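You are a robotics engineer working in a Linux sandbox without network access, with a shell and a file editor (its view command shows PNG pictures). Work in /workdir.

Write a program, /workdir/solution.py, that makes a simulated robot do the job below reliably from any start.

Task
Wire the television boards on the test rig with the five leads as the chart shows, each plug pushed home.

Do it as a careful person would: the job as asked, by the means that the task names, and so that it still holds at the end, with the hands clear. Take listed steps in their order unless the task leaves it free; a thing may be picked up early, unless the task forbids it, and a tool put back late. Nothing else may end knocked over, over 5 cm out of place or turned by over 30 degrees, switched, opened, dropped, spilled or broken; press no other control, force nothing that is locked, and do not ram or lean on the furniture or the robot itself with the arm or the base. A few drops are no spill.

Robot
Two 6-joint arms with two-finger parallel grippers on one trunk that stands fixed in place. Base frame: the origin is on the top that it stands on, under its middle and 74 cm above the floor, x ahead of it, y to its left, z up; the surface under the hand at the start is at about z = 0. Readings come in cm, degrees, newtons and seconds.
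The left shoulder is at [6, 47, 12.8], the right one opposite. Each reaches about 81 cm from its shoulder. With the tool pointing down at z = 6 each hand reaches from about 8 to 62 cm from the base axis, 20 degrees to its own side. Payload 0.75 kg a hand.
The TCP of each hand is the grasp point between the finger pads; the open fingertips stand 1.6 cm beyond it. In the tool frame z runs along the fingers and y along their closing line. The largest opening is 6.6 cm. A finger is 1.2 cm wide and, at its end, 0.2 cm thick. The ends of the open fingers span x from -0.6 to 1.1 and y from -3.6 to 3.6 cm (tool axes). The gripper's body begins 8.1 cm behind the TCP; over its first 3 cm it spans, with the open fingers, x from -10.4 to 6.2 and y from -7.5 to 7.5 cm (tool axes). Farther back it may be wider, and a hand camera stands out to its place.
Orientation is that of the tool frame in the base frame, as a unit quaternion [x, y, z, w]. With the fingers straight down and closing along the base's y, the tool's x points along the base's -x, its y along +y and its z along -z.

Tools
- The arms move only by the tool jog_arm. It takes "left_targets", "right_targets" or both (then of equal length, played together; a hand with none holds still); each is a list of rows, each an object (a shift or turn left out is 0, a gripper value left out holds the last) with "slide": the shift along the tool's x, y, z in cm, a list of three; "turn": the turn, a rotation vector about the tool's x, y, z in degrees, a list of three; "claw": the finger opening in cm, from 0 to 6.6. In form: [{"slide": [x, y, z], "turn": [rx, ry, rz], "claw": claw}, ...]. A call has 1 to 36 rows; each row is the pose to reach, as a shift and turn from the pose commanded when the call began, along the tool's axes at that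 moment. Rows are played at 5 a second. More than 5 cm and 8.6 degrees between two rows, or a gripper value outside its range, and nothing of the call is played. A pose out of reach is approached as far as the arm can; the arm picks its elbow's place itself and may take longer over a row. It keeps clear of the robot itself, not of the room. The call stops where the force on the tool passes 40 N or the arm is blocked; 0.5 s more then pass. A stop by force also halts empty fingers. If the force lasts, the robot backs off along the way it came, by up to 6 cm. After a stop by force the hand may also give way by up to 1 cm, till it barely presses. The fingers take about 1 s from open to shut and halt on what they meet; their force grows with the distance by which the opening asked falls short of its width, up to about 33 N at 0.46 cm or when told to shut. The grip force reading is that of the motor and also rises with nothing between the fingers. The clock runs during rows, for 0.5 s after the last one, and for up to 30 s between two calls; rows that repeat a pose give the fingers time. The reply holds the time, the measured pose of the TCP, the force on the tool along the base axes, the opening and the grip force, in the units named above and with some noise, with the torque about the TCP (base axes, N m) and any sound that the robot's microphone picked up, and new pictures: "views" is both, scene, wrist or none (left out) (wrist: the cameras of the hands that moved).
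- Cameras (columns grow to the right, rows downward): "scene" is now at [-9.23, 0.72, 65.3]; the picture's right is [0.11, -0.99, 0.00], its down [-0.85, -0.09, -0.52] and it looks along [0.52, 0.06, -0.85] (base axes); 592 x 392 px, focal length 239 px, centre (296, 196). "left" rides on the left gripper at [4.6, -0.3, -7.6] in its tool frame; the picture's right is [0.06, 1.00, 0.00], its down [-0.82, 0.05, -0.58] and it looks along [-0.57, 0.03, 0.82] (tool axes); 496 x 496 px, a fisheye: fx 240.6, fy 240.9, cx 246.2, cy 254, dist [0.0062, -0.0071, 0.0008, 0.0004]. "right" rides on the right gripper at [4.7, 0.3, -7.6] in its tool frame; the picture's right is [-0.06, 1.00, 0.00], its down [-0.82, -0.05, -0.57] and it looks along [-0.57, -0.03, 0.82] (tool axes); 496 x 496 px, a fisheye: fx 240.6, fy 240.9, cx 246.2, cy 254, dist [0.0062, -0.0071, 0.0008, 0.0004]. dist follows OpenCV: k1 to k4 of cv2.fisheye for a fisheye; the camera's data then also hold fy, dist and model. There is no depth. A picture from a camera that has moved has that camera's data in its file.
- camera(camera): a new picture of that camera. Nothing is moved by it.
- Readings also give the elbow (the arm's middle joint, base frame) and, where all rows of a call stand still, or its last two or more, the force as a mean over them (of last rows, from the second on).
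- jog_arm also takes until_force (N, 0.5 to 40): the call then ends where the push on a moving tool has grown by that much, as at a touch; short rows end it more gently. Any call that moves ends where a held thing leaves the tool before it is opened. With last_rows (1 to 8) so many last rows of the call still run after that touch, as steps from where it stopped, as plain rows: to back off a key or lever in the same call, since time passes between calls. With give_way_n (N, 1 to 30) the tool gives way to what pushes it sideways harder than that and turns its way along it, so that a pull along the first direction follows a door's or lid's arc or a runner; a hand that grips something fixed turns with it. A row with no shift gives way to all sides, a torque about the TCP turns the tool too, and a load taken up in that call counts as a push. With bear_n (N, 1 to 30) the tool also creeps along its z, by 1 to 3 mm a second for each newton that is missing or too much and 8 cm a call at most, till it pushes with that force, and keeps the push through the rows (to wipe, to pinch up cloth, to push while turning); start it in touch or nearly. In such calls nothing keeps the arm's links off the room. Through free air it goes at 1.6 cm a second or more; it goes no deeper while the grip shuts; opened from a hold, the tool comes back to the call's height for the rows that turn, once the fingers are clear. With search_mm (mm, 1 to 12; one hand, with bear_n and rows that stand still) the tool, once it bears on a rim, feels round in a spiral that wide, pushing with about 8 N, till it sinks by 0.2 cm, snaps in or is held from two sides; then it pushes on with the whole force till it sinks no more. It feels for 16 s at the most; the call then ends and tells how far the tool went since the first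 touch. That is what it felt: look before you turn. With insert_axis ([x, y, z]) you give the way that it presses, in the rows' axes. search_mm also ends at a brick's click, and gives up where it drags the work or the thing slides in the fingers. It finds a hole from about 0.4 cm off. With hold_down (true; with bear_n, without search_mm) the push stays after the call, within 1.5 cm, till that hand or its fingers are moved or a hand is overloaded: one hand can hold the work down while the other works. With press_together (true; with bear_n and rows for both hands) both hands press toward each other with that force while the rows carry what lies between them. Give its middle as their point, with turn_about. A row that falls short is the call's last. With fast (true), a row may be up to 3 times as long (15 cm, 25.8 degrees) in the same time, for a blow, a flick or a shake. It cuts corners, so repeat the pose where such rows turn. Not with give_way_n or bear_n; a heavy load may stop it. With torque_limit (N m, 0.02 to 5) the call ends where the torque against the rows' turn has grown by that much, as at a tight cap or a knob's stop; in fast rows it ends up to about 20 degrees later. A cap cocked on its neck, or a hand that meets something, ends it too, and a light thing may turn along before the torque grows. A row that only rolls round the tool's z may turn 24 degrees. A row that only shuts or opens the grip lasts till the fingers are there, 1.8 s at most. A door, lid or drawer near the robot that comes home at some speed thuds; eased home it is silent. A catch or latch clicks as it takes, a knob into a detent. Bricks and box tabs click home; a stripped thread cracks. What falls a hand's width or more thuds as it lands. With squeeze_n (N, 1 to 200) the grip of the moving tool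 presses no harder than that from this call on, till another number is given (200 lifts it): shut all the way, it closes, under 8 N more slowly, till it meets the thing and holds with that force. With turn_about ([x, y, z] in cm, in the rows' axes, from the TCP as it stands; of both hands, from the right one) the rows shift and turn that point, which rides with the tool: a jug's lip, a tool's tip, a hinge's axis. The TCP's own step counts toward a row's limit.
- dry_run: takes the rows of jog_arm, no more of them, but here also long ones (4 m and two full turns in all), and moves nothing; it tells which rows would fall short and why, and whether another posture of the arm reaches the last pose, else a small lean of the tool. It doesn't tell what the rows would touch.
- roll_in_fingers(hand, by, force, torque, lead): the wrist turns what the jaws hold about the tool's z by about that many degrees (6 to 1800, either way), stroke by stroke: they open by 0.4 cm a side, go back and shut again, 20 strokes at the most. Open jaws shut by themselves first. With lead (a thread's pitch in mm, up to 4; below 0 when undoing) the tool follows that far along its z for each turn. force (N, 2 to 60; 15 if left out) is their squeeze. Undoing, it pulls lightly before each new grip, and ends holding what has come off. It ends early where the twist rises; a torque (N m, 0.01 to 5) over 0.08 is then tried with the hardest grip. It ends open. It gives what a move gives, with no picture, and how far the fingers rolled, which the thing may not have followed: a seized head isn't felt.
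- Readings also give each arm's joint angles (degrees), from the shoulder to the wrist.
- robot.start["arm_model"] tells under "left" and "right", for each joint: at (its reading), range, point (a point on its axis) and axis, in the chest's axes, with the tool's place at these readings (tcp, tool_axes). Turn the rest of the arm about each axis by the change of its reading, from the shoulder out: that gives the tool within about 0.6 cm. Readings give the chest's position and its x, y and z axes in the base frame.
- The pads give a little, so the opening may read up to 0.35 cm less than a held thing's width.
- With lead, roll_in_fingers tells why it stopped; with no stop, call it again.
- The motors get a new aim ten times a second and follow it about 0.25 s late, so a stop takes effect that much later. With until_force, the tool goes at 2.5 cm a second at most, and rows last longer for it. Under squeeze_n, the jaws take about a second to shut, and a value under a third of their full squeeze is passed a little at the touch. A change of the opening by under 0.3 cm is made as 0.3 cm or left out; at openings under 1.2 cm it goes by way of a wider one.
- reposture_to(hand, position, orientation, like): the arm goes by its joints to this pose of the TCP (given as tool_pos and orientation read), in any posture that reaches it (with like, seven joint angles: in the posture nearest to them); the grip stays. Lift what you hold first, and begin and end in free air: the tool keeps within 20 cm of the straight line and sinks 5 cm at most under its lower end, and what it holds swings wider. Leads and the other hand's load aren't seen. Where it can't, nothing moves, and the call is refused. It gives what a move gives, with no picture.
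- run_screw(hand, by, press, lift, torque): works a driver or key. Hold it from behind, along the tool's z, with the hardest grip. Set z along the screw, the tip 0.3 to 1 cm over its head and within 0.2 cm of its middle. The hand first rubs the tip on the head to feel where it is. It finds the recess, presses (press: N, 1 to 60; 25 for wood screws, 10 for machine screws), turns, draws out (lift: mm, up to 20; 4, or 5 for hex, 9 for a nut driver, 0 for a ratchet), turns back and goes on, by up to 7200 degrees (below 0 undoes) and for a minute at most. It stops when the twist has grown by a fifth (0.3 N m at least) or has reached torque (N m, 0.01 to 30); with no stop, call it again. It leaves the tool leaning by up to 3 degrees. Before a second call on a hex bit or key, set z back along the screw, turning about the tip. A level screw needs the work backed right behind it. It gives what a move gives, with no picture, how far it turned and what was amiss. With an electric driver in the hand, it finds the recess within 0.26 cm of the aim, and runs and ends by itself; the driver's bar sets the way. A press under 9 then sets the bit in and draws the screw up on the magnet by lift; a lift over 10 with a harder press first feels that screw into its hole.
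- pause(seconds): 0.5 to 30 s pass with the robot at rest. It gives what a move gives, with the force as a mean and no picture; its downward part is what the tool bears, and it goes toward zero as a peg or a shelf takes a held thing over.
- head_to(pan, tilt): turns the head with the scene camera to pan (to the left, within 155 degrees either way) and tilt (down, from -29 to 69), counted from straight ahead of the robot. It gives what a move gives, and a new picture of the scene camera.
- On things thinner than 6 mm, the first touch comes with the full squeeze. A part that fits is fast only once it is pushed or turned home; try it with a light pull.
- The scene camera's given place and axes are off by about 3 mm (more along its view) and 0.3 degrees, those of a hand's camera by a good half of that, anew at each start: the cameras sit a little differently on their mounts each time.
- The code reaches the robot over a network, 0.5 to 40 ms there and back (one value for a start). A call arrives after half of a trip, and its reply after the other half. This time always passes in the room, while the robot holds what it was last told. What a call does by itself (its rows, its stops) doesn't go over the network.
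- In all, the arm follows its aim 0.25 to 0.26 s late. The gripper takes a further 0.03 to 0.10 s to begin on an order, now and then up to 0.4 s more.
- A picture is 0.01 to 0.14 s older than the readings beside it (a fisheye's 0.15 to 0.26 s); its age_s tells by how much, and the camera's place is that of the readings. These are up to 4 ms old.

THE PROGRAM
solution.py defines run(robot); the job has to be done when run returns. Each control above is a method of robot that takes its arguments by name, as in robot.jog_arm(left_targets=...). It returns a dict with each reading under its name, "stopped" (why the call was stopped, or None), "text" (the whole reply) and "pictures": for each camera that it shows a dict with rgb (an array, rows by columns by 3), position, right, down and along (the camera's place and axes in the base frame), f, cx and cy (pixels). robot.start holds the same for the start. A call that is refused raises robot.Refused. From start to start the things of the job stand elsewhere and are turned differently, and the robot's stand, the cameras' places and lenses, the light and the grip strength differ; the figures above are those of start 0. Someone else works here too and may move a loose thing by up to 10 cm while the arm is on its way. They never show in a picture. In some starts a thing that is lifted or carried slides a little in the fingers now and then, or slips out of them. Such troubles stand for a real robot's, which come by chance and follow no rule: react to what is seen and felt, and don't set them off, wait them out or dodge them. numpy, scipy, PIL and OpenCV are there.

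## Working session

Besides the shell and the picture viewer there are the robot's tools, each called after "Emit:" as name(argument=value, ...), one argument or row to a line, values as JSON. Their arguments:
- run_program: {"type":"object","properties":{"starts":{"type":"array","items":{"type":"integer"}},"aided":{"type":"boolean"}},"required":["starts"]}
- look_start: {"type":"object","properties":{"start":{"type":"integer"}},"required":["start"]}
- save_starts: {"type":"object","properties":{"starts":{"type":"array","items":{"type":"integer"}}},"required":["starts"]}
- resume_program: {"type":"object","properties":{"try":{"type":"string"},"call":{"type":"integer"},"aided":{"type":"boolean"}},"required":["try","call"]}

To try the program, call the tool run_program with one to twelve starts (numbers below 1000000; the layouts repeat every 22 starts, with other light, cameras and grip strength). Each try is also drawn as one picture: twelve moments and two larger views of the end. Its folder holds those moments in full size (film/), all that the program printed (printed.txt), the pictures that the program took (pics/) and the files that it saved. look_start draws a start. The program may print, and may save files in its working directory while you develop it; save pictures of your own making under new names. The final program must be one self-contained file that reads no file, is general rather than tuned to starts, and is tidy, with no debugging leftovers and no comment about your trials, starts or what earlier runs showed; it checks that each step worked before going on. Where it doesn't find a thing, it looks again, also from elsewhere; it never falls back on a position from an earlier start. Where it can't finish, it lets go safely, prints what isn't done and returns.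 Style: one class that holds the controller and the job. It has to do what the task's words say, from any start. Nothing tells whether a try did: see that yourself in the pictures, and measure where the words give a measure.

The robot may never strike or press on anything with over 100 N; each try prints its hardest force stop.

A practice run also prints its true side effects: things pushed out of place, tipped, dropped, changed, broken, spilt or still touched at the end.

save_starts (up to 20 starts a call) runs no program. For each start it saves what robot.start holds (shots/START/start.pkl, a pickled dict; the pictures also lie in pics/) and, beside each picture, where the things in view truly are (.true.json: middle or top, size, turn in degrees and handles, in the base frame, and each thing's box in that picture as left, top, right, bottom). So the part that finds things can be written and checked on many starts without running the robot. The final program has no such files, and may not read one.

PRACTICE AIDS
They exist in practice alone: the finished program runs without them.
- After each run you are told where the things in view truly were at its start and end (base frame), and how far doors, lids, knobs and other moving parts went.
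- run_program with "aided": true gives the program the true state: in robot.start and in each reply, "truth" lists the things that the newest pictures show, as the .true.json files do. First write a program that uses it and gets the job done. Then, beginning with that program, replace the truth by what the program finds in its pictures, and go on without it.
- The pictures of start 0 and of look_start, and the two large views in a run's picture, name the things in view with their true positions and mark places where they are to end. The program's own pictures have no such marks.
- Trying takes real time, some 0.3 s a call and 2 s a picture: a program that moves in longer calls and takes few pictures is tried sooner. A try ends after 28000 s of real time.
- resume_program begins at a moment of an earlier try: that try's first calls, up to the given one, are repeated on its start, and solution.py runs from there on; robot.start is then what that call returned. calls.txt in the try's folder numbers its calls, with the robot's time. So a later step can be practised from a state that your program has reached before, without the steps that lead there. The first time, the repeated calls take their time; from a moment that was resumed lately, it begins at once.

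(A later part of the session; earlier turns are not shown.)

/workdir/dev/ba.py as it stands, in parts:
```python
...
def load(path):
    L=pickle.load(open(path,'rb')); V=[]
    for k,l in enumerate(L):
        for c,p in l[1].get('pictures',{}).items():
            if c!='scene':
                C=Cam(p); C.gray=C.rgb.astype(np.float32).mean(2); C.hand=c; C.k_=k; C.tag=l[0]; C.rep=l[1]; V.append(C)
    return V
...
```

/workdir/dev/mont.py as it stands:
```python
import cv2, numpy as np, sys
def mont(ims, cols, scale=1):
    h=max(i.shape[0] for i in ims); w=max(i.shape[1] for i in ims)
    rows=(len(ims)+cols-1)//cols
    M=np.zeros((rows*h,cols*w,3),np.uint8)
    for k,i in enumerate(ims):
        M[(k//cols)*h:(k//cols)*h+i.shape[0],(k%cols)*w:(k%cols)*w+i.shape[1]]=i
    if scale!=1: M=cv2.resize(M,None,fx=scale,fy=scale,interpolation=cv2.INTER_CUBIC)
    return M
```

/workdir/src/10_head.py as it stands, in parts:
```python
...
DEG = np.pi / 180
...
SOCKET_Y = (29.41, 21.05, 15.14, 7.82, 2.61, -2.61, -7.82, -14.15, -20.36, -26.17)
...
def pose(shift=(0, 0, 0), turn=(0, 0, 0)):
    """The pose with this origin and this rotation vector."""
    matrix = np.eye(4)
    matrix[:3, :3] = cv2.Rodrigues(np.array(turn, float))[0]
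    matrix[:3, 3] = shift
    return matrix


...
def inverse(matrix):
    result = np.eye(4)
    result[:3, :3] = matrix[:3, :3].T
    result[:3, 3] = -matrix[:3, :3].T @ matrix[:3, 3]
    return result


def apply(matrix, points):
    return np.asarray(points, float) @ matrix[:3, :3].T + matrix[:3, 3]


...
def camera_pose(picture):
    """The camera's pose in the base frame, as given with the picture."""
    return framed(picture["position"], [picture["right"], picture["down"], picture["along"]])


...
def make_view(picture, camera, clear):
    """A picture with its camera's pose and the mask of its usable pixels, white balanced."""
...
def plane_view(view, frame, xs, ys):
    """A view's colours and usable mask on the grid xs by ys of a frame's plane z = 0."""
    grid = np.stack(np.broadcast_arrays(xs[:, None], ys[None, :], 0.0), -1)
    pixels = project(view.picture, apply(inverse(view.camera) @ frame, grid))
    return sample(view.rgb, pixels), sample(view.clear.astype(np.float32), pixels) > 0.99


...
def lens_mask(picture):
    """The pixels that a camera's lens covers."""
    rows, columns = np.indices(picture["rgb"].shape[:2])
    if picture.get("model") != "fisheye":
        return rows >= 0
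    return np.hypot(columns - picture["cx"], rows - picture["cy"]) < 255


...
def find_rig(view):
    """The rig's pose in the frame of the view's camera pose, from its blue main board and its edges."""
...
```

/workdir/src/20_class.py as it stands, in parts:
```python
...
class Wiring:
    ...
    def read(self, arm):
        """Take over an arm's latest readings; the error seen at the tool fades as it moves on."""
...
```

```bash
cd /workdir && cut -c1-200 runs/008_start0/printed.txt | sed 's/ strain \[[^]]*\]//' | sed -n 14,122p
```

```text
 0.78 q [0.65 1.02 0.89 0.58 0.65 0.98] lead [ 0.13 -0.24 -0.11  0.2   0.13 -0.2 ] 
 0.84 q [0.74 1.18 0.93 0.63 0.63 1.08] lead [ 0.1  -0.34 -0.09  0.21  0.21 -0.24] 
 0.90 q [0.71 1.24 0.84 0.76 0.78 0.95] lead [ 0.19 -0.34  0.06  0.14  0.12 -0.05] 
 0.96 q [0.88 1.21 0.95 0.82 0.99 1.06] lead [ 0.08 -0.25  0.01  0.14 -0.03 -0.1 ] [-0.02 -0.1   0.08 -0.23  0.26  0.13]
 1.02 q [1.1  1.28 1.09 0.6  0.96 1.45] lead [-0.08 -0.26 -0.07  0.42  0.06 -0.43] 
 1.08 q [1.09 1.47 1.1  0.63 1.02 1.45] lead [-0.01 -0.39 -0.02  0.45  0.06 -0.37] 
 1.14 q [1.04 1.48 1.13 0.76 0.99 1.33] lead [ 0.1  -0.34  0.01  0.38  0.15 -0.19] 
 1.20 q [1.16 1.51 1.3  1.37 1.16 1.08] lead [ 0.04 -0.31 -0.1  -0.17  0.04  0.12] [ 0.   -0.08  0.09 -0.27  0.33  0.09]
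 1.14 q [1.12 1.5  1.35 1.22 1.11 1.26] lead [ 0.02 -0.36 -0.21 -0.08  0.03 -0.12] 
 1.08 q [1.12 1.51 1.35 1.22 1.1  1.27] lead [-0.04 -0.43 -0.27 -0.14 -0.02 -0.19] 
 1.02 q [1.13 1.53 1.33 1.19 1.2  1.16] lead [-0.11 -0.51 -0.31 -0.17 -0.18 -0.14] 
 0.96 q [1.13 1.58 1.3  1.07 1.02 1.15] lead [-0.17 -0.62 -0.34 -0.11 -0.06 -0.19] [-0.04 -0.07  0.11 -0.25  0.36  0.13]
 0.90 q [1.06 1.64 1.19 1.2  1.16 0.85] lead [-0.16 -0.74 -0.29 -0.3  -0.26  0.05] 
 0.84 q [1.04 1.57 1.3  1.1  0.87 0.84] lead [-0.2  -0.73 -0.46 -0.26 -0.03  0.  ] 
 0.78 q [1.03 1.53 1.33 1.1  0.87 0.82] lead [-0.25 -0.75 -0.55 -0.32 -0.09 -0.04] 
 0.72 q [0.85 1.53 1.28 1.11 0.87 0.74] lead [-0.13 -0.81 -0.56 -0.39 -0.15 -0.02] [-0.04 -0.09  0.09 -0.22  0.34  0.12]
 0.66 q [0.68 1.56 1.19 1.1  0.98 0.55] lead [-0.02 -0.9  -0.53 -0.44 -0.32  0.11] 
 0.60 q [0.68 1.49 1.24 0.69 0.82 0.7 ] lead [-0.08 -0.89 -0.64 -0.09 -0.22 -0.1 ] 
 0.54 q [0.69 1.5  1.18 0.71 0.87 0.69] lead [-0.15 -0.96 -0.64 -0.17 -0.33 -0.15] 
 0.48 q [0.51 1.54 1.07 0.75 0.76 0.49] lead [-0.03 -1.06 -0.59 -0.27 -0.28 -0.01] [-0.03 -0.08  0.07 -0.29  0.31  0.09]
 0.42 q [0.37 1.51 0.84 0.9  0.71 0.11] lead [ 0.05 -1.09 -0.42 -0.48 -0.29  0.31] 
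 0.36 q [0.35 1.51 0.84 0.53 0.35 0.6 ] lead [ 0.01 -1.15 -0.48 -0.17  0.01 -0.24] 
 0.30 q [0.34 1.51 0.79 0.55 0.39 0.57] lead [-0.04 -1.21 -0.49 -0.25 -0.09 -0.27] 
 0.24 q [0.32 1.46 0.85 0.58 0.27 0.56] lead [-0.08 -1.22 -0.61 -0.34 -0.03 -0.32] [-0.05 -0.1   0.1  -0.17  0.32  0.14]
 0.18 q [0.39 1.42 0.8  0.3  0.4  0.53] lead [-0.21 -1.24 -0.62 -0.12 -0.22 -0.35] 
 0.12 q [0.34 1.48 0.59 0.37 0.39 0.3 ] lead [-0.22 -1.36 -0.47 -0.25 -0.27 -0.18] 
 0.06 q [0.22 1.42 0.62 0.1  0.23 0.37] lead [-0.16 -1.36 -0.56 -0.04 -0.17 -0.31] 
 0.00 q [0.1  1.44 0.51 0.29 0.29 0.1 ] lead [-0.1  -1.44 -0.51 -0.29 -0.29 -0.1 ] [-0.01 -0.07  0.05 -0.3   0.2  -0.  ]
-0.06 q [0.21 1.38 0.57 0.01 0.17 0.39] lead [-0.27 -1.44 -0.63 -0.07 -0.23 -0.45] 
-0.12 q [ 0.06  1.33  0.62 -0.1  -0.07  0.01] lead [-0.18 -1.45 -0.74 -0.02 -0.05 -0.13] 
-0.18 q [ 0.06  1.34  0.56 -0.08 -0.02 -0.02] lead [-0.24 -1.52 -0.74 -0.1  -0.16 -0.16] 
-0.24 q [-0.13  1.09  0.43  0.01 -0.18 -0.18] lead [-0.11 -1.33 -0.67 -0.25 -0.06 -0.06] [ 0.01 -0.07  0.05 -0.34  0.25 -0.07]
-0.30 q [-0.1   1.04  0.49 -0.11 -0.31 -0.06] lead [-0.2  -1.34 -0.79 -0.19  0.01 -0.24] 
-0.36 q [-0.12  1.04  0.42 -0.08 -0.27 -0.23] lead [-0.24 -1.4  -0.78 -0.28 -0.09 -0.13] 
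-0.42 q [-0.14  1.04  0.31 -0.19 -0.18 -0.1 ] lead [-0.28 -1.46 -0.73 -0.23 -0.24 -0.32] 
-0.48 q [-0.18  0.99  0.3  -0.14 -0.26 -0.16] lead [-0.3  -1.47 -0.78 -0.34 -0.22 -0.32] [ 0.02 -0.06  0.04 -0.3   0.32 -0.  ]
-0.54 q [-0.37  0.72  0.22 -0.18 -0.54 -0.69] lead [-0.17 -1.26 -0.76 -0.36 -0.    0.15] 
-0.60 q [-0.39  0.71  0.16 -0.16 -0.47 -0.63] lead [-0.21 -1.31 -0.76 -0.44 -0.13  0.03] 
-0.66 q [-0.44  0.64  0.13 -0.27 -0.53 -0.62] lead [-0.22 -1.3  -0.79 -0.39 -0.13 -0.04] 
-0.72 q [-0.57  0.64  0.04 -0.2  -0.6  -0.79] lead [-0.15 -1.36 -0.76 -0.52 -0.12  0.07] [-0.01 -0.06  0.06 -0.27  0.28  0.05]
-0.78 q [-0.53  0.6  -0.03 -0.31 -0.51 -0.72] lead [-0.25 -1.38 -0.75 -0.47 -0.27 -0.06] 
-0.84 q [-0.59  0.49 -0.1  -0.36 -0.5  -0.78] lead [-0.25 -1.33 -0.74 -0.48 -0.34 -0.06] 
-0.90 q [-0.57  0.44 -0.11 -0.46 -0.57 -0.7 ] lead [-0.33 -1.34 -0.79 -0.44 -0.33 -0.2 ] 
-0.96 q [-0.79  0.28 -0.2  -0.39 -0.89 -0.95] lead [-0.17 -1.24 -0.76 -0.57 -0.07 -0.01] [ 0.01 -0.06  0.04 -0.26  0.19  0.12]
-1.02 q [-0.82  0.2  -0.2  -0.5  -0.93 -0.8 ] lead [-0.2  -1.22 -0.82 -0.52 -0.09 -0.22] 
-1.08 q [-0.98  0.07 -0.31 -0.54 -0.84 -1.23] lead [-0.1  -1.15 -0.77 -0.54 -0.24  0.15] 
-1.14 q [-0.99 -0.   -0.27 -0.64 -0.97 -1.28] lead [-0.15 -1.14 -0.87 -0.5  -0.17  0.14] 
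-1.20 q [-1.1   0.04 -0.5  -0.7  -0.86 -1.39] lead [-0.1  -1.24 -0.7  -0.5  -0.34  0.19] [-0.01 -0.06  0.03 -0.41  0.3   0.09]
-1.14 q [-1.1  -0.01 -0.47 -0.81 -0.98 -1.31] lead [-0.04 -1.13 -0.67 -0.33 -0.16  0.17] 
-1.08 q [-1.11 -0.08 -0.37 -0.91 -1.22 -1.1 ] lead [ 0.03 -1.   -0.71 -0.17  0.14  0.02] 
-1.02 q [-1.1  -0.08 -0.4  -0.9  -1.2  -1.11] lead [ 0.08 -0.94 -0.62 -0.12  0.18  0.09] 
-0.96 q [-1.11 -0.1  -0.39 -0.89 -1.19 -1.12] lead [ 0.15 -0.86 -0.57 -0.07  0.23  0.16] [ 0.01 -0.07  0.03 -0.32  0.32  0.09]
-0.90 q [-1.07 -0.07 -0.43 -0.93 -1.03 -0.98] lead [ 0.17 -0.83 -0.47  0.03  0.13  0.08] 
-0.84 q [-0.87 -0.12 -0.41 -0.91 -1.03 -0.68] lead [ 0.03 -0.72 -0.43  0.07  0.19 -0.16] 
-0.78 q [-0.86 -0.14 -0.32 -0.94 -1.07 -0.51] lead [ 0.08 -0.64 -0.46  0.16  0.29 -0.27] 
-0.72 q [-0.9  -0.12 -0.36 -0.46 -0.62 -0.81] lead [ 0.18 -0.6  -0.36 -0.26 -0.1   0.09] [ 0.04 -0.06  0.04 -0.34  0.25  0.03]
-0.66 q [-0.9  -0.12 -0.36 -0.46 -0.62 -0.81] lead [ 0.24 -0.54 -0.3  -0.2  -0.04  0.15] 
-0.60 q [-0.79 -0.08 -0.41 -0.46 -0.57 -0.71] lead [ 0.19 -0.52 -0.19 -0.14 -0.03  0.11] 
-0.54 q [-0.72 -0.06 -0.32 -0.53 -0.53 -0.58] lead [ 0.18 -0.48 -0.22 -0.01 -0.01  0.04] 
-0.48 q [-0.71 -0.09 -0.16 -0.41 -0.6  -0.5 ] lead [ 0.23 -0.39 -0.32 -0.07  0.12  0.02] [-0.01 -0.06  0.05 -0.39  0.35  0.02]
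-0.42 q [-0.64 -0.09 -0.14 -0.42 -0.6  -0.42] lead [ 0.22 -0.33 -0.28  0.    0.18 -0.  ] 
-0.36 q [-0.63 -0.05  0.   -0.4  -0.52 -0.4 ] lead [ 0.27 -0.31 -0.36  0.04  0.16  0.04] 
-0.30 q [-0.63 -0.11  0.1  -0.24 -0.64 -0.47] lead [ 0.33 -0.19 -0.4  -0.06  0.34  0.17] 
-0.24 q [-0.62 -0.02 -0.04 -0.12 -0.44 -0.46] lead [ 0.38 -0.22 -0.2  -0.12  0.2   0.22] [-0.01 -0.08  0.05 -0.39  0.29 -0.1 ]
-0.18 q [-0.4   0.11  0.08 -0.01 -0.26 -0.53] lead [ 0.22 -0.29 -0.26 -0.17  0.08  0.35] 
-0.12 q [-0.31  0.13  0.08 -0.02 -0.22 -0.32] lead [ 0.19 -0.25 -0.2  -0.1   0.1   0.2 ] 
-0.06 q [-0.29  0.12  0.21  0.05 -0.19 -0.34] lead [ 0.23 -0.18 -0.27 -0.11  0.13  0.28] 
 0.00 q [-0.32  0.19  0.25  0.12 -0.04 -0.29] lead [ 0.32 -0.19 -0.25 -0.12  0.04  0.29] [ 0.   -0.08  0.04 -0.31  0.36 -0.04]
 0.06 q [ 0.01  0.25  0.31 -0.09  0.01 -0.05] lead [ 0.05 -0.19 -0.25  0.15  0.05  0.11] 
 0.12 q [-0.04  0.21  0.38  0.07 -0.11 -0.06] lead [ 0.16 -0.09 -0.26  0.05  0.23  0.18] 
 0.18 q [-0.01  0.33  0.35  0.01 -0.07  0.01] lead [ 0.19 -0.15 -0.17  0.17  0.25  0.17] 
 0.24 q [0.11 0.38 0.4  0.06 0.13 0.08] lead [ 0.13 -0.14 -0.16  0.18  0.11  0.16] [ 0.01 -0.07  0.04 -0.45  0.38 -0.11]
 0.30 q [0.21 0.32 0.75 0.08 0.03 0.23] lead [ 0.09 -0.02 -0.45  0.22  0.27  0.07] 
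 0.36 q [0.2  0.66 0.82 0.29 0.06 0.28] lead [ 0.16 -0.3  -0.46  0.07  0.3   0.08] 
 0.42 q [0.26 0.68 0.77 0.46 0.18 0.44] lead [ 0.16 -0.26 -0.35 -0.04  0.24 -0.02] 
 0.48 q [0.26 0.67 0.8  0.46 0.16 0.45] lead [ 0.22 -0.19 -0.32  0.02  0.32  0.03] [-0.01 -0.06  0.04 -0.3   0.48 -0.12]
 0.54 q [0.19 0.84 0.74 0.62 0.41 0.26] lead [ 0.35 -0.3  -0.2  -0.08  0.13  0.28] 
 0.60 q [0.33 0.89 0.8  0.56 0.46 0.44] lead [ 0.27 -0.29 -0.2   0.04  0.14  0.16] 
 0.66 q [0.51 0.87 0.88 0.57 0.35 0.64] lead [ 0.15 -0.21 -0.22  0.09  0.31  0.02] 
 0.72 q [0.46 0.97 0.88 0.77 0.53 0.57] lead [ 0.26 -0.25 -0.16 -0.05  0.19  0.15] [-0.04 -0.08  0.07 -0.21  0.5  -0.05]
 0.78 q [0.67 0.97 0.96 0.74 0.5  0.71] lead [ 0.11 -0.19 -0.18  0.04  0.28  0.07] 
 0.84 q [0.69 1.14 0.89 0.77 0.79 0.79] lead [ 0.15 -0.3  -0.05  0.07  0.05  0.05] 
 0.90 q [0.67 1.19 0.82 0.89 0.92 0.55] lead [ 0.23 -0.29  0.08  0.01 -0.02  0.35] 
 0.96 q [0.85 1.28 1.07 0.74 0.91 1.  ] lead [ 0.11 -0.32 -0.11  0.22  0.05 -0.04] [-0.05 -0.13  0.11 -0.3   0.57 -0.04]
 1.02 q [0.87 1.31 1.14 0.85 0.95 0.96] lead [ 0.15 -0.29 -0.12  0.17  0.07  0.06] 
 1.08 q [0.82 1.28 1.34 0.94 0.82 1.03] lead [ 0.26 -0.2  -0.26  0.14  0.26  0.05] 
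 1.14 q [0.95 1.55 1.3  1.08 1.   0.96] lead [ 0.19 -0.41 -0.16  0.06  0.14  0.18] 
 1.20 q [0.96 1.55 1.34 1.06 0.96 0.99] lead [ 0.24 -0.35 -0.14  0.14  0.24  0.21] [-0.08 -0.1   0.1  -0.27  0.55  0.05]
 0.00 q [-0.03  1.6   0.49  0.64  0.29 -0.22] lead [ 0.03 -1.6  -0.49 -0.64 -0.29  0.22] [-0.02 -0.01  0.03 -0.2   0.5  -0.1 ]
 0.30 q [0.03 1.54 0.52 0.4  0.2  0.11] lead [ 0.27 -1.24 -0.22 -0.1   0.1   0.19] 
 0.60 q [0.15 1.51 0.47 0.79 0.65 0.14] lead [ 0.45 -0.91  0.13 -0.19 -0.05  0.46] 
 0.90 q [0.54 1.49 0.93 0.91 0.61 0.42] lead [ 0.36 -0.59 -0.03 -0.01  0.29  0.48] 
 1.20 q [1.05 1.52 1.38 0.81 0.9  1.6 ] lead [ 0.15 -0.32 -0.18  0.39  0.3  -0.4 ] [-0.03 -0.16  0.13 -0.4   0.53 -0.07]
 0.90 q [0.9  1.51 1.38 1.2  0.93 0.62] lead [ 0.   -0.61 -0.48 -0.3  -0.03  0.28] 
 0.60 q [0.81 1.55 1.31 0.7  0.52 0.9 ] lead [-0.21 -0.95 -0.71 -0.1   0.08 -0.3 ] 
 0.30 q [0.4  1.54 1.08 0.49 0.51 0.23] lead [-0.1  -1.24 -0.78 -0.19 -0.21  0.07] 
 0.00 q [ 0.08  1.37  0.52 -0.1   0.11 -0.01] lead [-0.08 -1.37 -0.52  0.1  -0.11  0.01] [-0.09 -0.02 -0.02 -0.15  0.73  0.06]
-0.30 q [-0.16  1.24  0.2  -0.02  0.11 -0.26] lead [-0.14 -1.54 -0.5  -0.28 -0.41 -0.04] 
-0.60 q [-0.56  0.69  0.02 -0.37 -0.6  -1.02] lead [-0.04 -1.29 -0.62 -0.23 -0.    0.42] 
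-0.90 q [-0.98  0.59 -0.21 -0.47 -0.67 -1.19] lead [ 0.08 -1.49 -0.69 -0.43 -0.23  0.29] 
-1.20 q [-1.15  0.34 -0.76 -0.71 -0.91 -1.43] lead [-0.05 -1.54 -0.44 -0.49 -0.29  0.23] [-0.07 -0.08  0.01 -0.08  0.37 -0.15]
-0.90 q [-1.14  0.19 -0.81 -0.74 -0.93 -1.19] lead [ 0.24 -1.09 -0.09 -0.16  0.03  0.29] 
-0.60 q [-0.84  0.11 -0.63 -0.52 -0.87 -1.02] lead [ 0.24 -0.71  0.03 -0.08  0.27  0.42] 
-0.30 q [-0.39  0.16 -0.24 -0.55 -0.52  0.04] lead [ 0.09 -0.46 -0.06  0.25  0.22 -0.34] 
 0.00 q [-0.06  0.17  0.22 -0.07 -0.4   0.13] lead [ 0.06 -0.17 -0.22  0.07  0.4  -0.13] [ 0.08 -0.03  0.06 -0.3   0.35 -0.04]
 0.30 q [0.18 0.41 0.58 0.41 0.04 0.11] lead [ 0.12 -0.11 -0.28 -0.11  0.26  0.19] 
 0.60 q [0.56 0.7  0.88 0.5  0.44 0.93] lead [ 0.04 -0.1  -0.28  0.1   0.16 -0.33] 
 0.90 q [0.65 1.02 1.   0.94 0.71 0.78] lead [ 0.25 -0.12 -0.1  -0.04  0.19  0.12] 
 1.20 q [1.   1.17 1.46 1.22 0.88 0.92] lead [ 0.2   0.03 -0.26 -0.02  0.32  0.28] [-0.06 -0.12  0.09 -0.35  0.56  0.09]
```

```bash
cd /workdir && python - <<'E'
import pickle,sys,numpy as np
np.set_printoptions(linewidth=200,suppress=True,precision=3)
L,shots=pickle.load(open('runs/008_start0/log.pkl','rb'))
J=[(kw,r) for n,kw,r in L if n=='jog_arm']
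for kw,r in J[60:100]:
    print(np.array(r['left_joint angles'])[[0,1,3,4,5,6]],r['left_tool_pos'],r['left_orientation'],r['left_mean force'],r['left_wrist_torque'],np.array(kw['left_targets'][0]['slide']),np.array(kw['left_targets'][0]['turn']))
E
```

```text
Traceback (most recent call last):
  File "<stdin>", line 6, in <module>
KeyError: 'left_mean force'
```

```bash
cd /workdir && python - <<'E'
import pickle,sys,numpy as np
np.set_printoptions(linewidth=200,suppress=True,precision=3)
L,shots=pickle.load(open('runs/008_start0/log.pkl','rb'))
J=[(kw,r) for n,kw,r in L if n=='jog_arm']
for kw,r in J[60:100]:
    print(np.array(r['left_joint angles'])[[0,1,3,4,5,6]],r['left_tool_pos'],r['left_orientation'],r['left_force'],r['left_wrist_torque'],np.array(kw['left_targets'][0]['slide']),np.array(kw['left_targets'][0]['turn']))
E
```

```text
[ 64.1   8.9 113.7 -24.8  51.   77.8] [28.81, 14.9, 6.77] [0.007, 0.983, 0.004, 0.183] [-0.8, -0.9, -2.5] [-0.06, 0.04, -0.01] [-0.096 -0.03  -0.047] [ 0.126 -0.113  0.003]
[ 64.    8.8 113.5 -24.9  51.   77.8] [28.94, 14.86, 6.86] [0.007, 0.983, 0.004, 0.184] [0.5, -0.8, -2.6] [0.02, 0.03, 0.06] [-0.096 -0.03  -0.047] [ 0.126 -0.113  0.003]
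[ 64.    8.8 113.5 -24.9  50.9  77.9] [28.97, 14.84, 6.89] [0.007, 0.983, 0.003, 0.185] [1.0, -1.9, -0.4] [0.14, 0.06, 0.05] [0.096 0.03  0.047] [-0.126  0.113 -0.003]
[ 64.    8.8 113.5 -25.   50.8  78.1] [28.99, 14.81, 6.91] [0.006, 0.983, 0.001, 0.186] [0.6, -0.8, -0.5] [0.1, 0.05, 0.05] [0.096 0.03  0.047] [-0.126  0.113 -0.003]
[ 64.    8.8 113.5 -25.   50.8  78.1] [28.99, 14.8, 6.92] [0.006, 0.983, 0.001, 0.186] [0.3, -2.5, -1.6] [0.0, 0.01, -0.03] [0.096 0.03  0.047] [-0.126  0.113 -0.003]
[ 64.    8.8 113.5 -25.   50.8  78.1] [28.99, 14.81, 6.93] [0.006, 0.983, 0.001, 0.186] [0.4, -2.2, -1.0] [0.1, 0.02, 0.01] [0.095 0.03  0.047] [-0.126  0.112 -0.003]
[ 64.    8.8 113.5 -25.   50.9  78.2] [28.98, 14.83, 6.93] [0.005, 0.983, 0.002, 0.186] [1.2, -0.9, -1.2] [-0.05, -0.01, -0.04] [0.095 0.03  0.047] [-0.127  0.112 -0.003]
[ 64.2   8.7 113.5 -25.   50.9  78.4] [28.86, 14.76, 6.95] [0.004, 0.983, 0.001, 0.186] [1.8, -1.6, -0.6] [-0.01, 0.01, 0.0] [0.095 0.03  0.047] [-0.127  0.112 -0.002]
[ 64.2   8.7 113.6 -25.   50.9  78.5] [28.84, 14.79, 6.92] [0.003, 0.983, 0.001, 0.186] [1.2, -1.3, 0.6] [0.1, 0.06, 0.04] [0.095 0.031 0.047] [-0.127  0.111 -0.002]
[ 64.2   8.7 113.6 -24.7  51.3  78.5] [28.72, 14.91, 6.87] [0.002, 0.983, 0.004, 0.182] [-0.3, 1.4, -1.4] [-0.07, -0.04, -0.06] [0.095 0.031 0.047] [-0.128  0.111 -0.002]
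[ 64.2   8.7 113.6 -24.7  51.3  78.4] [28.72, 14.91, 6.87] [0.002, 0.983, 0.004, 0.182] [-0.3, -0.2, -0.8] [0.0, 0.02, 0.0] [0.095 0.031 0.047] [-0.128  0.111 -0.002]
[ 64.3   8.7 113.6 -24.7  51.3  78.4] [28.67, 14.86, 6.87] [0.002, 0.983, 0.004, 0.182] [1.4, -1.3, -0.1] [0.0, -0.04, -0.05] [0.094 0.031 0.047] [-0.128  0.11  -0.002]
[ 64.4   8.7 113.7 -24.7  51.3  78.6] [28.62, 14.9, 6.82] [0.002, 0.983, 0.005, 0.182] [0.6, -2.1, 0.6] [0.05, 0.0, 0.05] [0.094 0.031 0.047] [-0.129  0.11  -0.002]
[ 64.4   8.7 113.8 -24.4  51.3  78.7] [28.55, 14.95, 6.75] [0.001, 0.984, 0.005, 0.181] [-1.1, 0.4, -0.1] [-0.13, -0.05, -0.03] [0.094 0.031 0.047] [-0.129  0.11  -0.002]
[ 64.4   8.7 113.8 -24.4  51.4  78.7] [28.51, 14.94, 6.74] [0.001, 0.984, 0.005, 0.181] [0.5, 0.3, 0.0] [-0.06, -0.03, 0.0] [0.094 0.031 0.047] [-0.129  0.109 -0.002]
[ 64.5   8.7 114.  -24.4  51.4  78.7] [28.45, 15.04, 6.64] [0.001, 0.984, 0.007, 0.18] [0.8, -1.1, 0.8] [0.04, -0.03, 0.04] [0.094 0.032 0.047] [-0.129  0.109 -0.002]
[ 64.5   8.7 114.  -24.3  51.4  78.7] [28.4, 15.04, 6.62] [0.001, 0.984, 0.006, 0.179] [-0.7, 0.2, -0.1] [-0.03, -0.02, -0.06] [0.094 0.032 0.047] [-0.13   0.109 -0.002]
[ 64.5   8.7 114.  -24.3  51.4  78.7] [28.38, 15.03, 6.61] [0.0, 0.984, 0.007, 0.178] [0.3, 0.2, 0.6] [-0.01, -0.01, -0.04] [0.093 0.032 0.047] [-0.13   0.108 -0.002]
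[ 64.7   9.  114.  -24.2  51.7  78.7] [28.18, 15.08, 6.45] [0.002, 0.984, 0.01, 0.176] [-0.8, 1.1, 0.8] [-0.07, -0.04, -0.06] [0.093 0.032 0.047] [-0.13   0.108 -0.002]
[ 64.8   9.  114.  -24.2  51.7  78.8] [28.13, 15.06, 6.44] [0.001, 0.984, 0.01, 0.176] [-0.2, 0.3, 0.2] [-0.05, -0.05, -0.06] [0.093 0.032 0.047] [-0.131  0.108 -0.002]
[ 64.8   9.  114.2 -24.2  51.7  79. ] [28.07, 15.13, 6.38] [0.001, 0.984, 0.011, 0.175] [0.9, -1.0, 0.7] [0.04, 0.0, 0.01] [0.093 0.032 0.047] [-0.131  0.107 -0.002]
[ 64.8   9.1 114.2 -24.1  51.9  79. ] [28.04, 15.22, 6.3] [0.0, 0.985, 0.013, 0.174] [-0.2, 1.6, 1.3] [-0.08, -0.06, -0.03] [0.093 0.032 0.047] [-0.131  0.107 -0.002]
[ 65.1   9.1 114.2 -24.1  51.9  79.1] [27.89, 15.16, 6.25] [0.002, 0.985, 0.014, 0.175] [-0.2, 0.8, 1.0] [-0.06, -0.04, -0.03] [0.093 0.033 0.047] [-0.131  0.107 -0.002]
[ 65.1   9.1 114.2 -24.1  51.9  79.2] [27.87, 15.17, 6.23] [0.001, 0.985, 0.013, 0.174] [0.2, -0.7, 0.0] [-0.01, -0.02, -0.06] [0.092 0.033 0.047] [-0.132  0.106 -0.002]
[ 65.1   9.2 114.3 -24.1  51.9  79.2] [27.87, 15.17, 6.17] [0.001, 0.985, 0.014, 0.174] [0.1, -0.9, 0.6] [-0.05, -0.08, -0.11] [0.092 0.033 0.047] [-0.132  0.106 -0.002]
[ 65.2   9.2 114.4 -24.1  51.9  79.3] [27.76, 15.22, 6.11] [0.001, 0.985, 0.016, 0.173] [0.0, 0.8, 1.0] [-0.02, -0.04, -0.06] [0.092 0.033 0.047] [-0.132  0.106 -0.002]
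[ 65.3   9.2 114.7 -24.1  51.9  79.5] [27.62, 15.34, 5.98] [0.001, 0.985, 0.017, 0.172] [1.2, -0.8, 1.3] [0.04, -0.02, 0.01] [0.092 0.033 0.047] [-0.133  0.105 -0.002]
[ 65.3   9.5 114.7 -23.8  52.1  79.5] [27.53, 15.42, 5.7] [0.0, 0.985, 0.02, 0.169] [-0.5, 1.2, 1.1] [0.0, -0.04, -0.02] [0.092 0.033 0.047] [-0.133  0.105 -0.002]
[ 65.3   9.5 114.7 -23.6  52.1  79.5] [27.46, 15.4, 5.7] [-0.002, 0.986, 0.02, 0.168] [-0.3, 2.0, -0.3] [0.0, -0.06, -0.02] [0.092 0.033 0.047] [-0.133  0.104 -0.002]
[ 65.3   9.5 114.7 -23.6  52.1  79.5] [27.46, 15.41, 5.69] [-0.002, 0.986, 0.02, 0.168] [0.0, -0.5, 1.0] [0.01, -0.02, -0.01] [0.091 0.034 0.047] [-0.133  0.104 -0.002]
[ 65.3   9.7 114.7 -23.5  52.3  79.5] [27.44, 15.5, 5.59] [-0.002, 0.986, 0.023, 0.166] [0.1, 1.5, 0.2] [-0.12, -0.03, -0.08] [0.091 0.034 0.047] [-0.134  0.104 -0.002]
[ 65.4   9.7 114.7 -23.5  52.3  79.5] [27.36, 15.51, 5.53] [-0.002, 0.986, 0.024, 0.166] [-0.3, 0.4, 0.0] [-0.03, -0.03, -0.05] [0.091 0.034 0.047] [-0.134  0.103 -0.002]
[ 65.6   9.7 114.8 -23.5  52.3  79.8] [27.25, 15.45, 5.51] [-0.002, 0.986, 0.023, 0.166] [0.8, -0.6, 0.6] [0.0, 0.01, 0.03] [0.091 0.034 0.047] [-0.134  0.103 -0.002]
[ 65.6   9.9 114.8 -23.4  52.5  79.8] [27.21, 15.53, 5.43] [-0.003, 0.986, 0.025, 0.164] [-0.9, 0.9, 0.4] [-0.05, -0.07, -0.07] [0.091 0.034 0.047] [-0.134  0.103 -0.002]
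[ 65.8   9.9 114.8 -23.4  52.5  79.9] [27.08, 15.49, 5.39] [-0.002, 0.986, 0.025, 0.164] [0.0, 1.5, 1.7] [-0.06, -0.05, -0.04] [0.091 0.034 0.047] [-0.135  0.102 -0.002]
[ 65.8  10.  114.8 -23.3  52.8  79.9] [27.05, 15.56, 5.31] [-0.003, 0.986, 0.028, 0.163] [0.3, 2.0, 0.4] [-0.13, -0.07, -0.09] [0.09  0.034 0.047] [-0.135  0.102 -0.002]
[ 65.8  10.  114.8 -23.3  52.8  79.9] [27.04, 15.57, 5.3] [-0.002, 0.986, 0.029, 0.162] [0.4, -0.6, 0.9] [-0.02, 0.01, -0.01] [0.09  0.035 0.047] [-0.135  0.102 -0.002]
[ 65.9  10.2 114.9 -23.3  52.9  80.1] [26.91, 15.66, 5.14] [-0.003, 0.986, 0.031, 0.162] [-0.2, 0.3, 0.3] [-0.07, -0.09, -0.08] [0.09  0.035 0.047] [-0.136  0.101 -0.002]
[ 65.9  10.2 115.1 -23.2  52.9  80.1] [26.85, 15.71, 5.08] [-0.003, 0.987, 0.032, 0.161] [-0.5, -1.1, 0.6] [0.07, -0.02, -0.03] [0.09  0.035 0.047] [-0.136  0.101 -0.002]
[ 65.9  10.2 115.2 -23.1  52.8  80.2] [26.81, 15.79, 5.0] [-0.004, 0.987, 0.032, 0.16] [0.3, 0.9, 2.0] [0.05, 0.02, 0.03] [0.09  0.035 0.047] [-0.136  0.101 -0.002]
```

```bash
cd /workdir && cat > dev/lay.py <<'E'
import sys,pickle,json,time; sys.path.insert(0,'dev')
exec(open('src/10_head.py').read())
from mont import mont
W={'red':(0,1),'black':(2,3),'green':(4,9),'yellow':(5,8),'blue':(6,7)}
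ims=[]
for s in range(20):
    S=pickle.load(open(f'shots/{s}/start.pkl','rb')); P=S['pictures']['scene']
    v=make_view(P,camera_pose(P),lens_mask(P)); rig=find_rig(v); v.camera=inverse(rig)@v.camera
    T=json.load(open(f'shots/{s}/pics/000_scene.true.json'))['things']; out=''
    for c in W:
        tr=sorted([t for t in T if t['name']==c+' plug'],key=lambda t:-t['centre'][1])
        for t,k in zip(tr,W[c]):
            p=apply(inverse(rig),t['centre']); out+=f"{p[0]:4.0f}{p[1]-SOCKET_Y[k]:4.0f}{(t['yaw']+270)%360-180:4.0f},"
        out+=' |'
    print(f'{s:2d} {rig[0,3]:3.0f}{rig[1,3]:4.0f} |',out)
    rgb,_=plane_view(v,pose((0,0,.5)),np.arange(6,-30,-0.2),np.arange(50,-46,-0.2)); ims.append(np.clip(rgb*1.1,0,255).astype(np.uint8)[...,::-1])
cv2.imwrite('dev/v/a.png',mont(ims,3))
E
python dev/lay.py
```

```text
 0  32   0 |   -8   7  30,  -5  10  32, |  -4   9 -30,  -7  12 -21, |  -6   8 -18, -12  20 -18, |  -5 -23 -21, -10 -16 -20, |  -7  -5  34,  -5  -4  34, |
 1  42   5 |  -10   8 -31, -14  11 -31, |  -5  10 -37,  -9  12 -37, |  -7  13  12,  -3  24  12, | -15 -20   8, -13 -13   8, |  -4  -3  -7,  -5  -3  -7, |
 2  38  -5 |   -3   7 -18,  -5   9 -18, | -10  11 -15, -12  12 -15, | -13   9  20,  -7  21  20, |  -6 -20  10,  -4 -14  10, |  -5  -5   4,  -5  -5   4, |
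 3  32   0 |  -14  -0  -5, -15   1  -5, |  -5  11  10,  -4  12  10, |  -9  11   5,  -7  22   5, | -12 -19 -29, -15 -12 -30, | -11  -1  14, -10  -1  15, |
 4  42  -5 |   -6  11   7,  -5  13   7, |  -7   5  28,  -4   6  28, | -11  13   2, -10  24   2, |  -8 -21  10,  -6 -15  10, |  -8  -5   0,  -8  -6   0, |
 5  32  -0 |    1  10 -39,  -3  13 -39, | -14   8  16, -12   9  16, |  -4  13  -1,  -4  24  -1, | -17 -16 -17, -20  -9 -17, |  -6  -0  -8,  -7  -1  -8, |
 6  32   0 |   -7   8  19,  -5  10  19, |  -5  10   2,  -5  10   2, |  -3  11  -2,  -4  22  -1, |  -6 -24 -27, -11 -17 -27, | -10   6  16,  -9   5  12, |
 7  37  -5 |   -1  10 -31,  -5  13 -31, |  -7  13   6,  -6  14   6, | -11  13  21,  -5  25  21, | -14 -11  27,  -9  -3  27, | -11   6  30,  -8   7  30, |
 8  42   0 |   -5  12 -35,  -9  15 -35, |  -4   5  -5,  -4   6  -5, | -10  12  -2, -10  23  -2, | -11 -17 -20, -14 -10 -20, |  -6   0 -31,  -9   1 -31, |
 9  38  -0 |   -4  14  27,  -2  16  28, |  -5  14 -25,  -6  15 -24, |  -9   9  -1, -10  20  -1, |  -8 -20 -33, -14 -12 -33, | -14  -3  25, -11  -3  25, |
10  32  -0 |  -17   7  11, -16   9  11, |  -5  16  -9,  -6  16  -9, |  -7  11  -3,  -8  21  -3, | -11 -19 -24, -14 -11 -20, | -10  -2  10, -10  -1  14, |
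11  32   0 |  -13  -2   8, -12   1  10, |  -7   2 -18,  -8   3 -18, |  -5   2  -5,  -7  13  -5, |  -7 -20 -10,  -9 -13 -10, |  -5  -2   0,  -5  -2   0, |
12  32   0 |  -14  -1  17, -12   2  17, |  -6  12  -5,  -7  13  -5, | -13   8  27,  -5  21  28, |  -7 -21 -16, -10 -14 -16, |  -5  -5  -2,  -4  -4  -2, |
13  33   5 |   -0  11 -31,  -4  14 -31, | -14   9   7, -13  10   7, |  -9  10  -3, -10  21  -3, | -13 -20  21,  -9 -13  21, |  -8  -4 -24, -10  -4 -24, |
14  42 -10 |  -16   6  -6, -16   7  -6, |  -8  13  18,  -6  15  18, |  -5  12  -6,  -7  23  -6, | -10 -10   1, -10  -4   1, |  -7   1  20,  -5   1  20, |
15  37  -5 |   -8   5 -33, -12   8 -33, |  -3  12  -1,  -3  12  -1, |  -8  13   4,  -6  23   4, |  -8 -19 -24, -13 -11 -24, |  -8  -0   1,  -8  -1   1, |
16  36  -5 |   -5   7 -34,  -9  10 -34, | -11   9  18,  -8  11  18, |  -4   9 -17,  -9  20 -17, | -11 -10  31,  -6  -3  31, |  -4  -2   0,  -4  -2   0, |
17  37 -10 |  -16  -0  10, -17  -1  -4, |  -8   9  -8,  -9  10  -8, | -12  10  18,  -5  23  14, | -15  -9 -16, -18  -3 -16, |  -7  -1  -6,  -7  -1  -7, |
18  37  -5 |   -5  10 -27,  -8  12 -27, | -11  10   7, -10  11   7, |  -7  13  -5,  -8  24  -5, |  -5 -23 -17,  -9 -16 -17, | -12   1  15, -11   1  15, |
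19  42  -0 |   -2   8 -32,  -5  11 -32, | -11   7  -2, -12   8  -2, |  -3  11   1,  -3  22   1, |  -9 -17  24,  -4 -10  24, | -15   7  21, -13   7  21, |
```

View /workdir/dev/v/a.png

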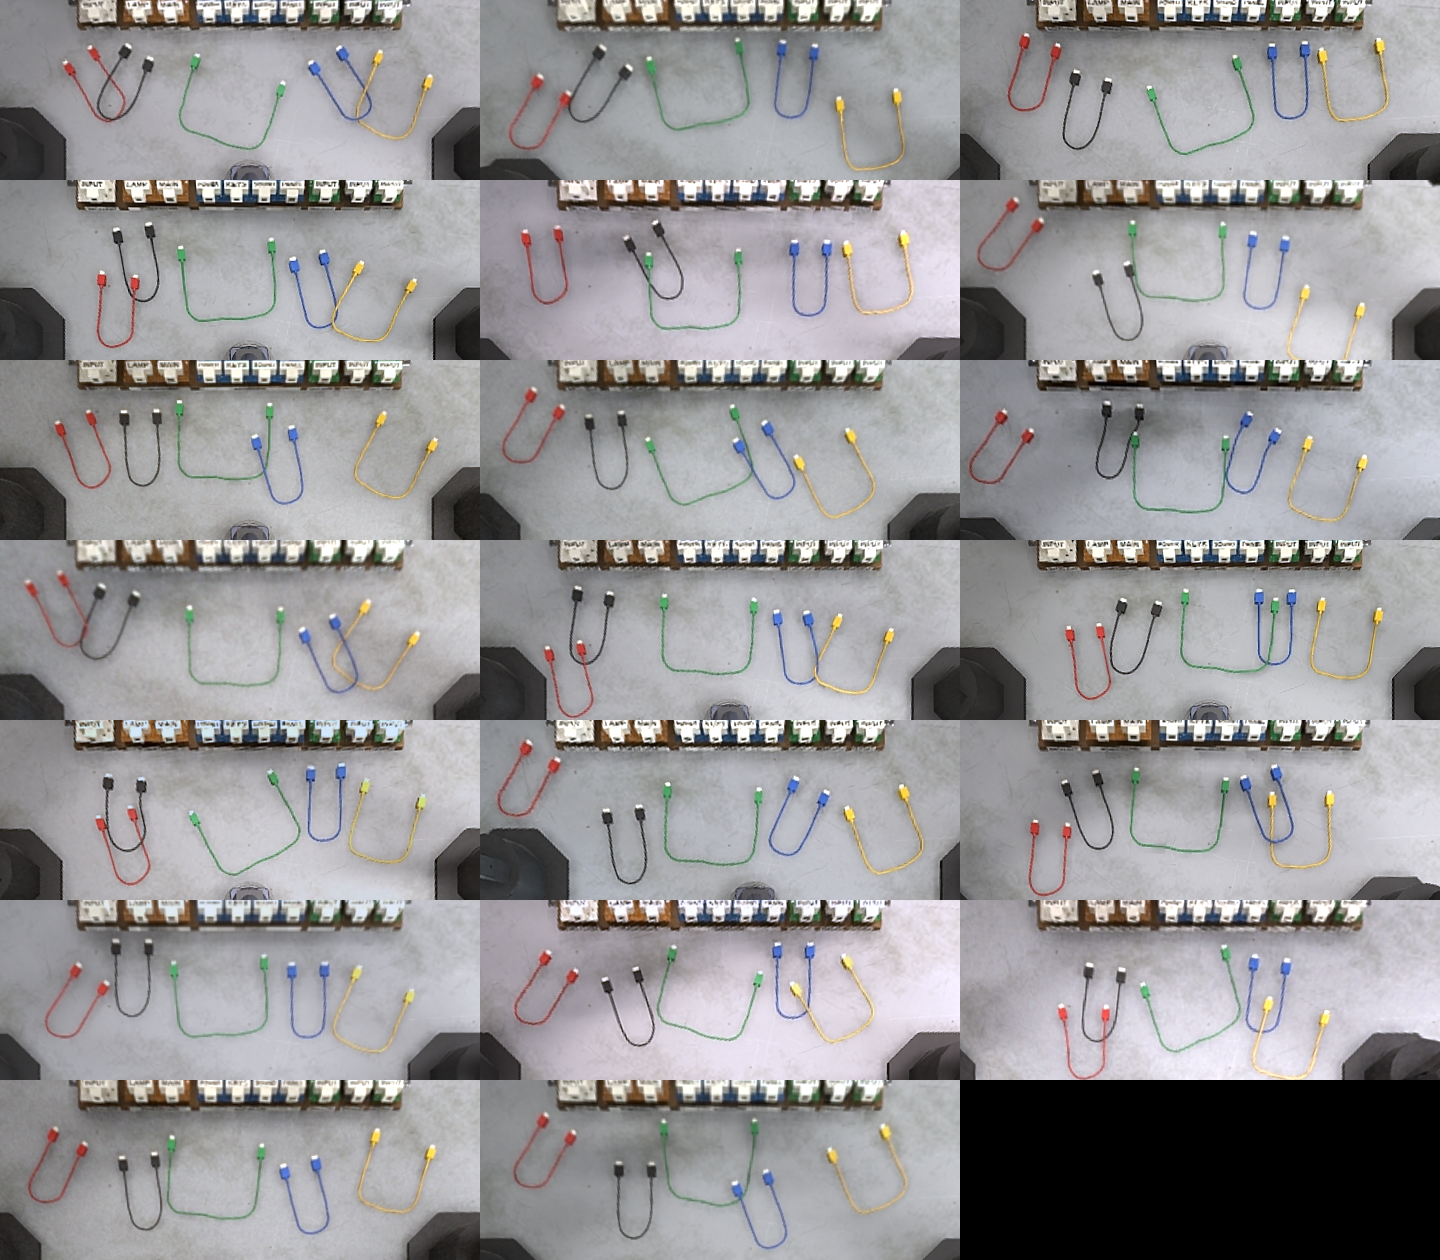

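```bash
cd /workdir && cat > dev/t_chart0.py <<'E'
import sys,pickle,json,time; sys.path.insert(0,'dev')
exec(open('src/10_head.py').read())
from mont import mont
L,shots=pickle.load(open('runs/006_start0/log.pkl','rb'))
P=[r for n,kw,r in L if n=='camera' and kw['camera']=='scene'][0]['pictures']['scene']
v=make_view(P,camera_pose(P),lens_mask(P)); rig=find_rig(v); v.camera=inverse(rig)@v.camera
ims=[]
for lean in (15,):
    F=pose((19,0,0),(0,-(90-lean)*DEG,0))
    rgb,_=plane_view(v,F,np.arange(30,-2,-0.1),np.arange(48,-48,-0.1)); ims.append(np.clip(rgb*1.1,0,255).astype(np.uint8)[...,::-1])
for s in (1,9,17):
    S=pickle.load(open(f'shots/{s}/start.pkl','rb')); P=S['pictures']['scene']
    v=make_view(P,camera_pose(P),lens_mask(P)); rig=find_rig(v); v.camera=inverse(rig)@v.camera
    rgb,_=plane_view(v,F,np.arange(30,-2,-0.1),np.arange(48,-48,-0.1)); ims.append(np.clip(rgb*1.1,0,255).astype(np.uint8)[...,::-1])
cv2.imwrite('dev/v/a.png',mont(ims,1))
for s in range(20):
    T=json.load(open(f'shots/{s}/pics/000_scene.true.json'))['things']
    print([(t['centre'],t['yaw'],t['size']) for t in T if 'chart' in t['name']], pickle.load(open(f'shots/{s}/start.pkl','rb'))['head pan, tilt'])
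E
python dev/t_chart0.py
```

```text
[([55.4, 9.3, 11.5], -89.0, [50.0, 16.3, 23.1])] [6.1, 58.7]
[([64.5, 12.0, 11.5], -90.0, [50.0, 16.3, 23.1])] [11.1, 53.5]
[([59.3, 1.1, 11.5], -89.0, [50.0, 16.3, 23.1])] [-4.1, 59.0]
[([55.7, 0.9, 11.5], -90.0, [50.0, 16.3, 23.1])] [-0.7, 58.4]
[([66.0, -1.0, 11.5], -89.0, [50.0, 16.3, 23.1])] [-6.6, 59.7]
[([53.9, -1.7, 11.5], -90.0, [50.0, 16.3, 23.1])] [-4.2, 64.3]
[([54.7, 3.5, 11.5], -91.0, [50.0, 16.3, 23.1])] [1.4, 55.9]
[([59.9, -16.4, 11.5], -92.0, [50.0, 16.3, 23.1])] [9.0, 56.7]
[([65.6, -2.0, 11.5], -89.0, [50.0, 16.3, 23.1])] [-1.4, 50.1]
[([59.5, 3.9, 11.5], -90.0, [50.0, 16.3, 23.1])] [13.1, 59.6]
[([54.4, 1.7, 11.5], -90.0, [50.0, 16.3, 23.1])] [12.8, 62.1]
[([54.9, 10.7, 11.5], -92.0, [50.0, 16.3, 23.1])] [4.6, 61.7]
[([55.3, 5.3, 11.5], -92.0, [50.0, 16.3, 23.1])] [5.7, 62.4]
[([55.0, 5.0, 11.5], -87.0, [50.0, 16.3, 23.1])] [12.9, 67.1]
[([66.5, -9.2, 11.5], -90.0, [50.0, 16.3, 23.1])] [-2.1, 57.4]
[([59.4, -1.8, 11.5], -91.0, [50.0, 16.3, 23.1])] [-0.4, 58.4]
[([60.7, -2.0, 11.5], -89.0, [50.0, 16.3, 23.1])] [15.1, 64.8]
[([60.4, -6.6, 11.5], -93.0, [50.0, 16.3, 23.1])] [-11.4, 64.5]
[([59.6, 0.1, 11.5], -89.0, [50.0, 16.3, 23.1])] [-5.6, 60.8]
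[([64.2, 0.3, 11.5], -90.0, [50.0, 16.3, 23.1])] [-3.0, 50.6]
```

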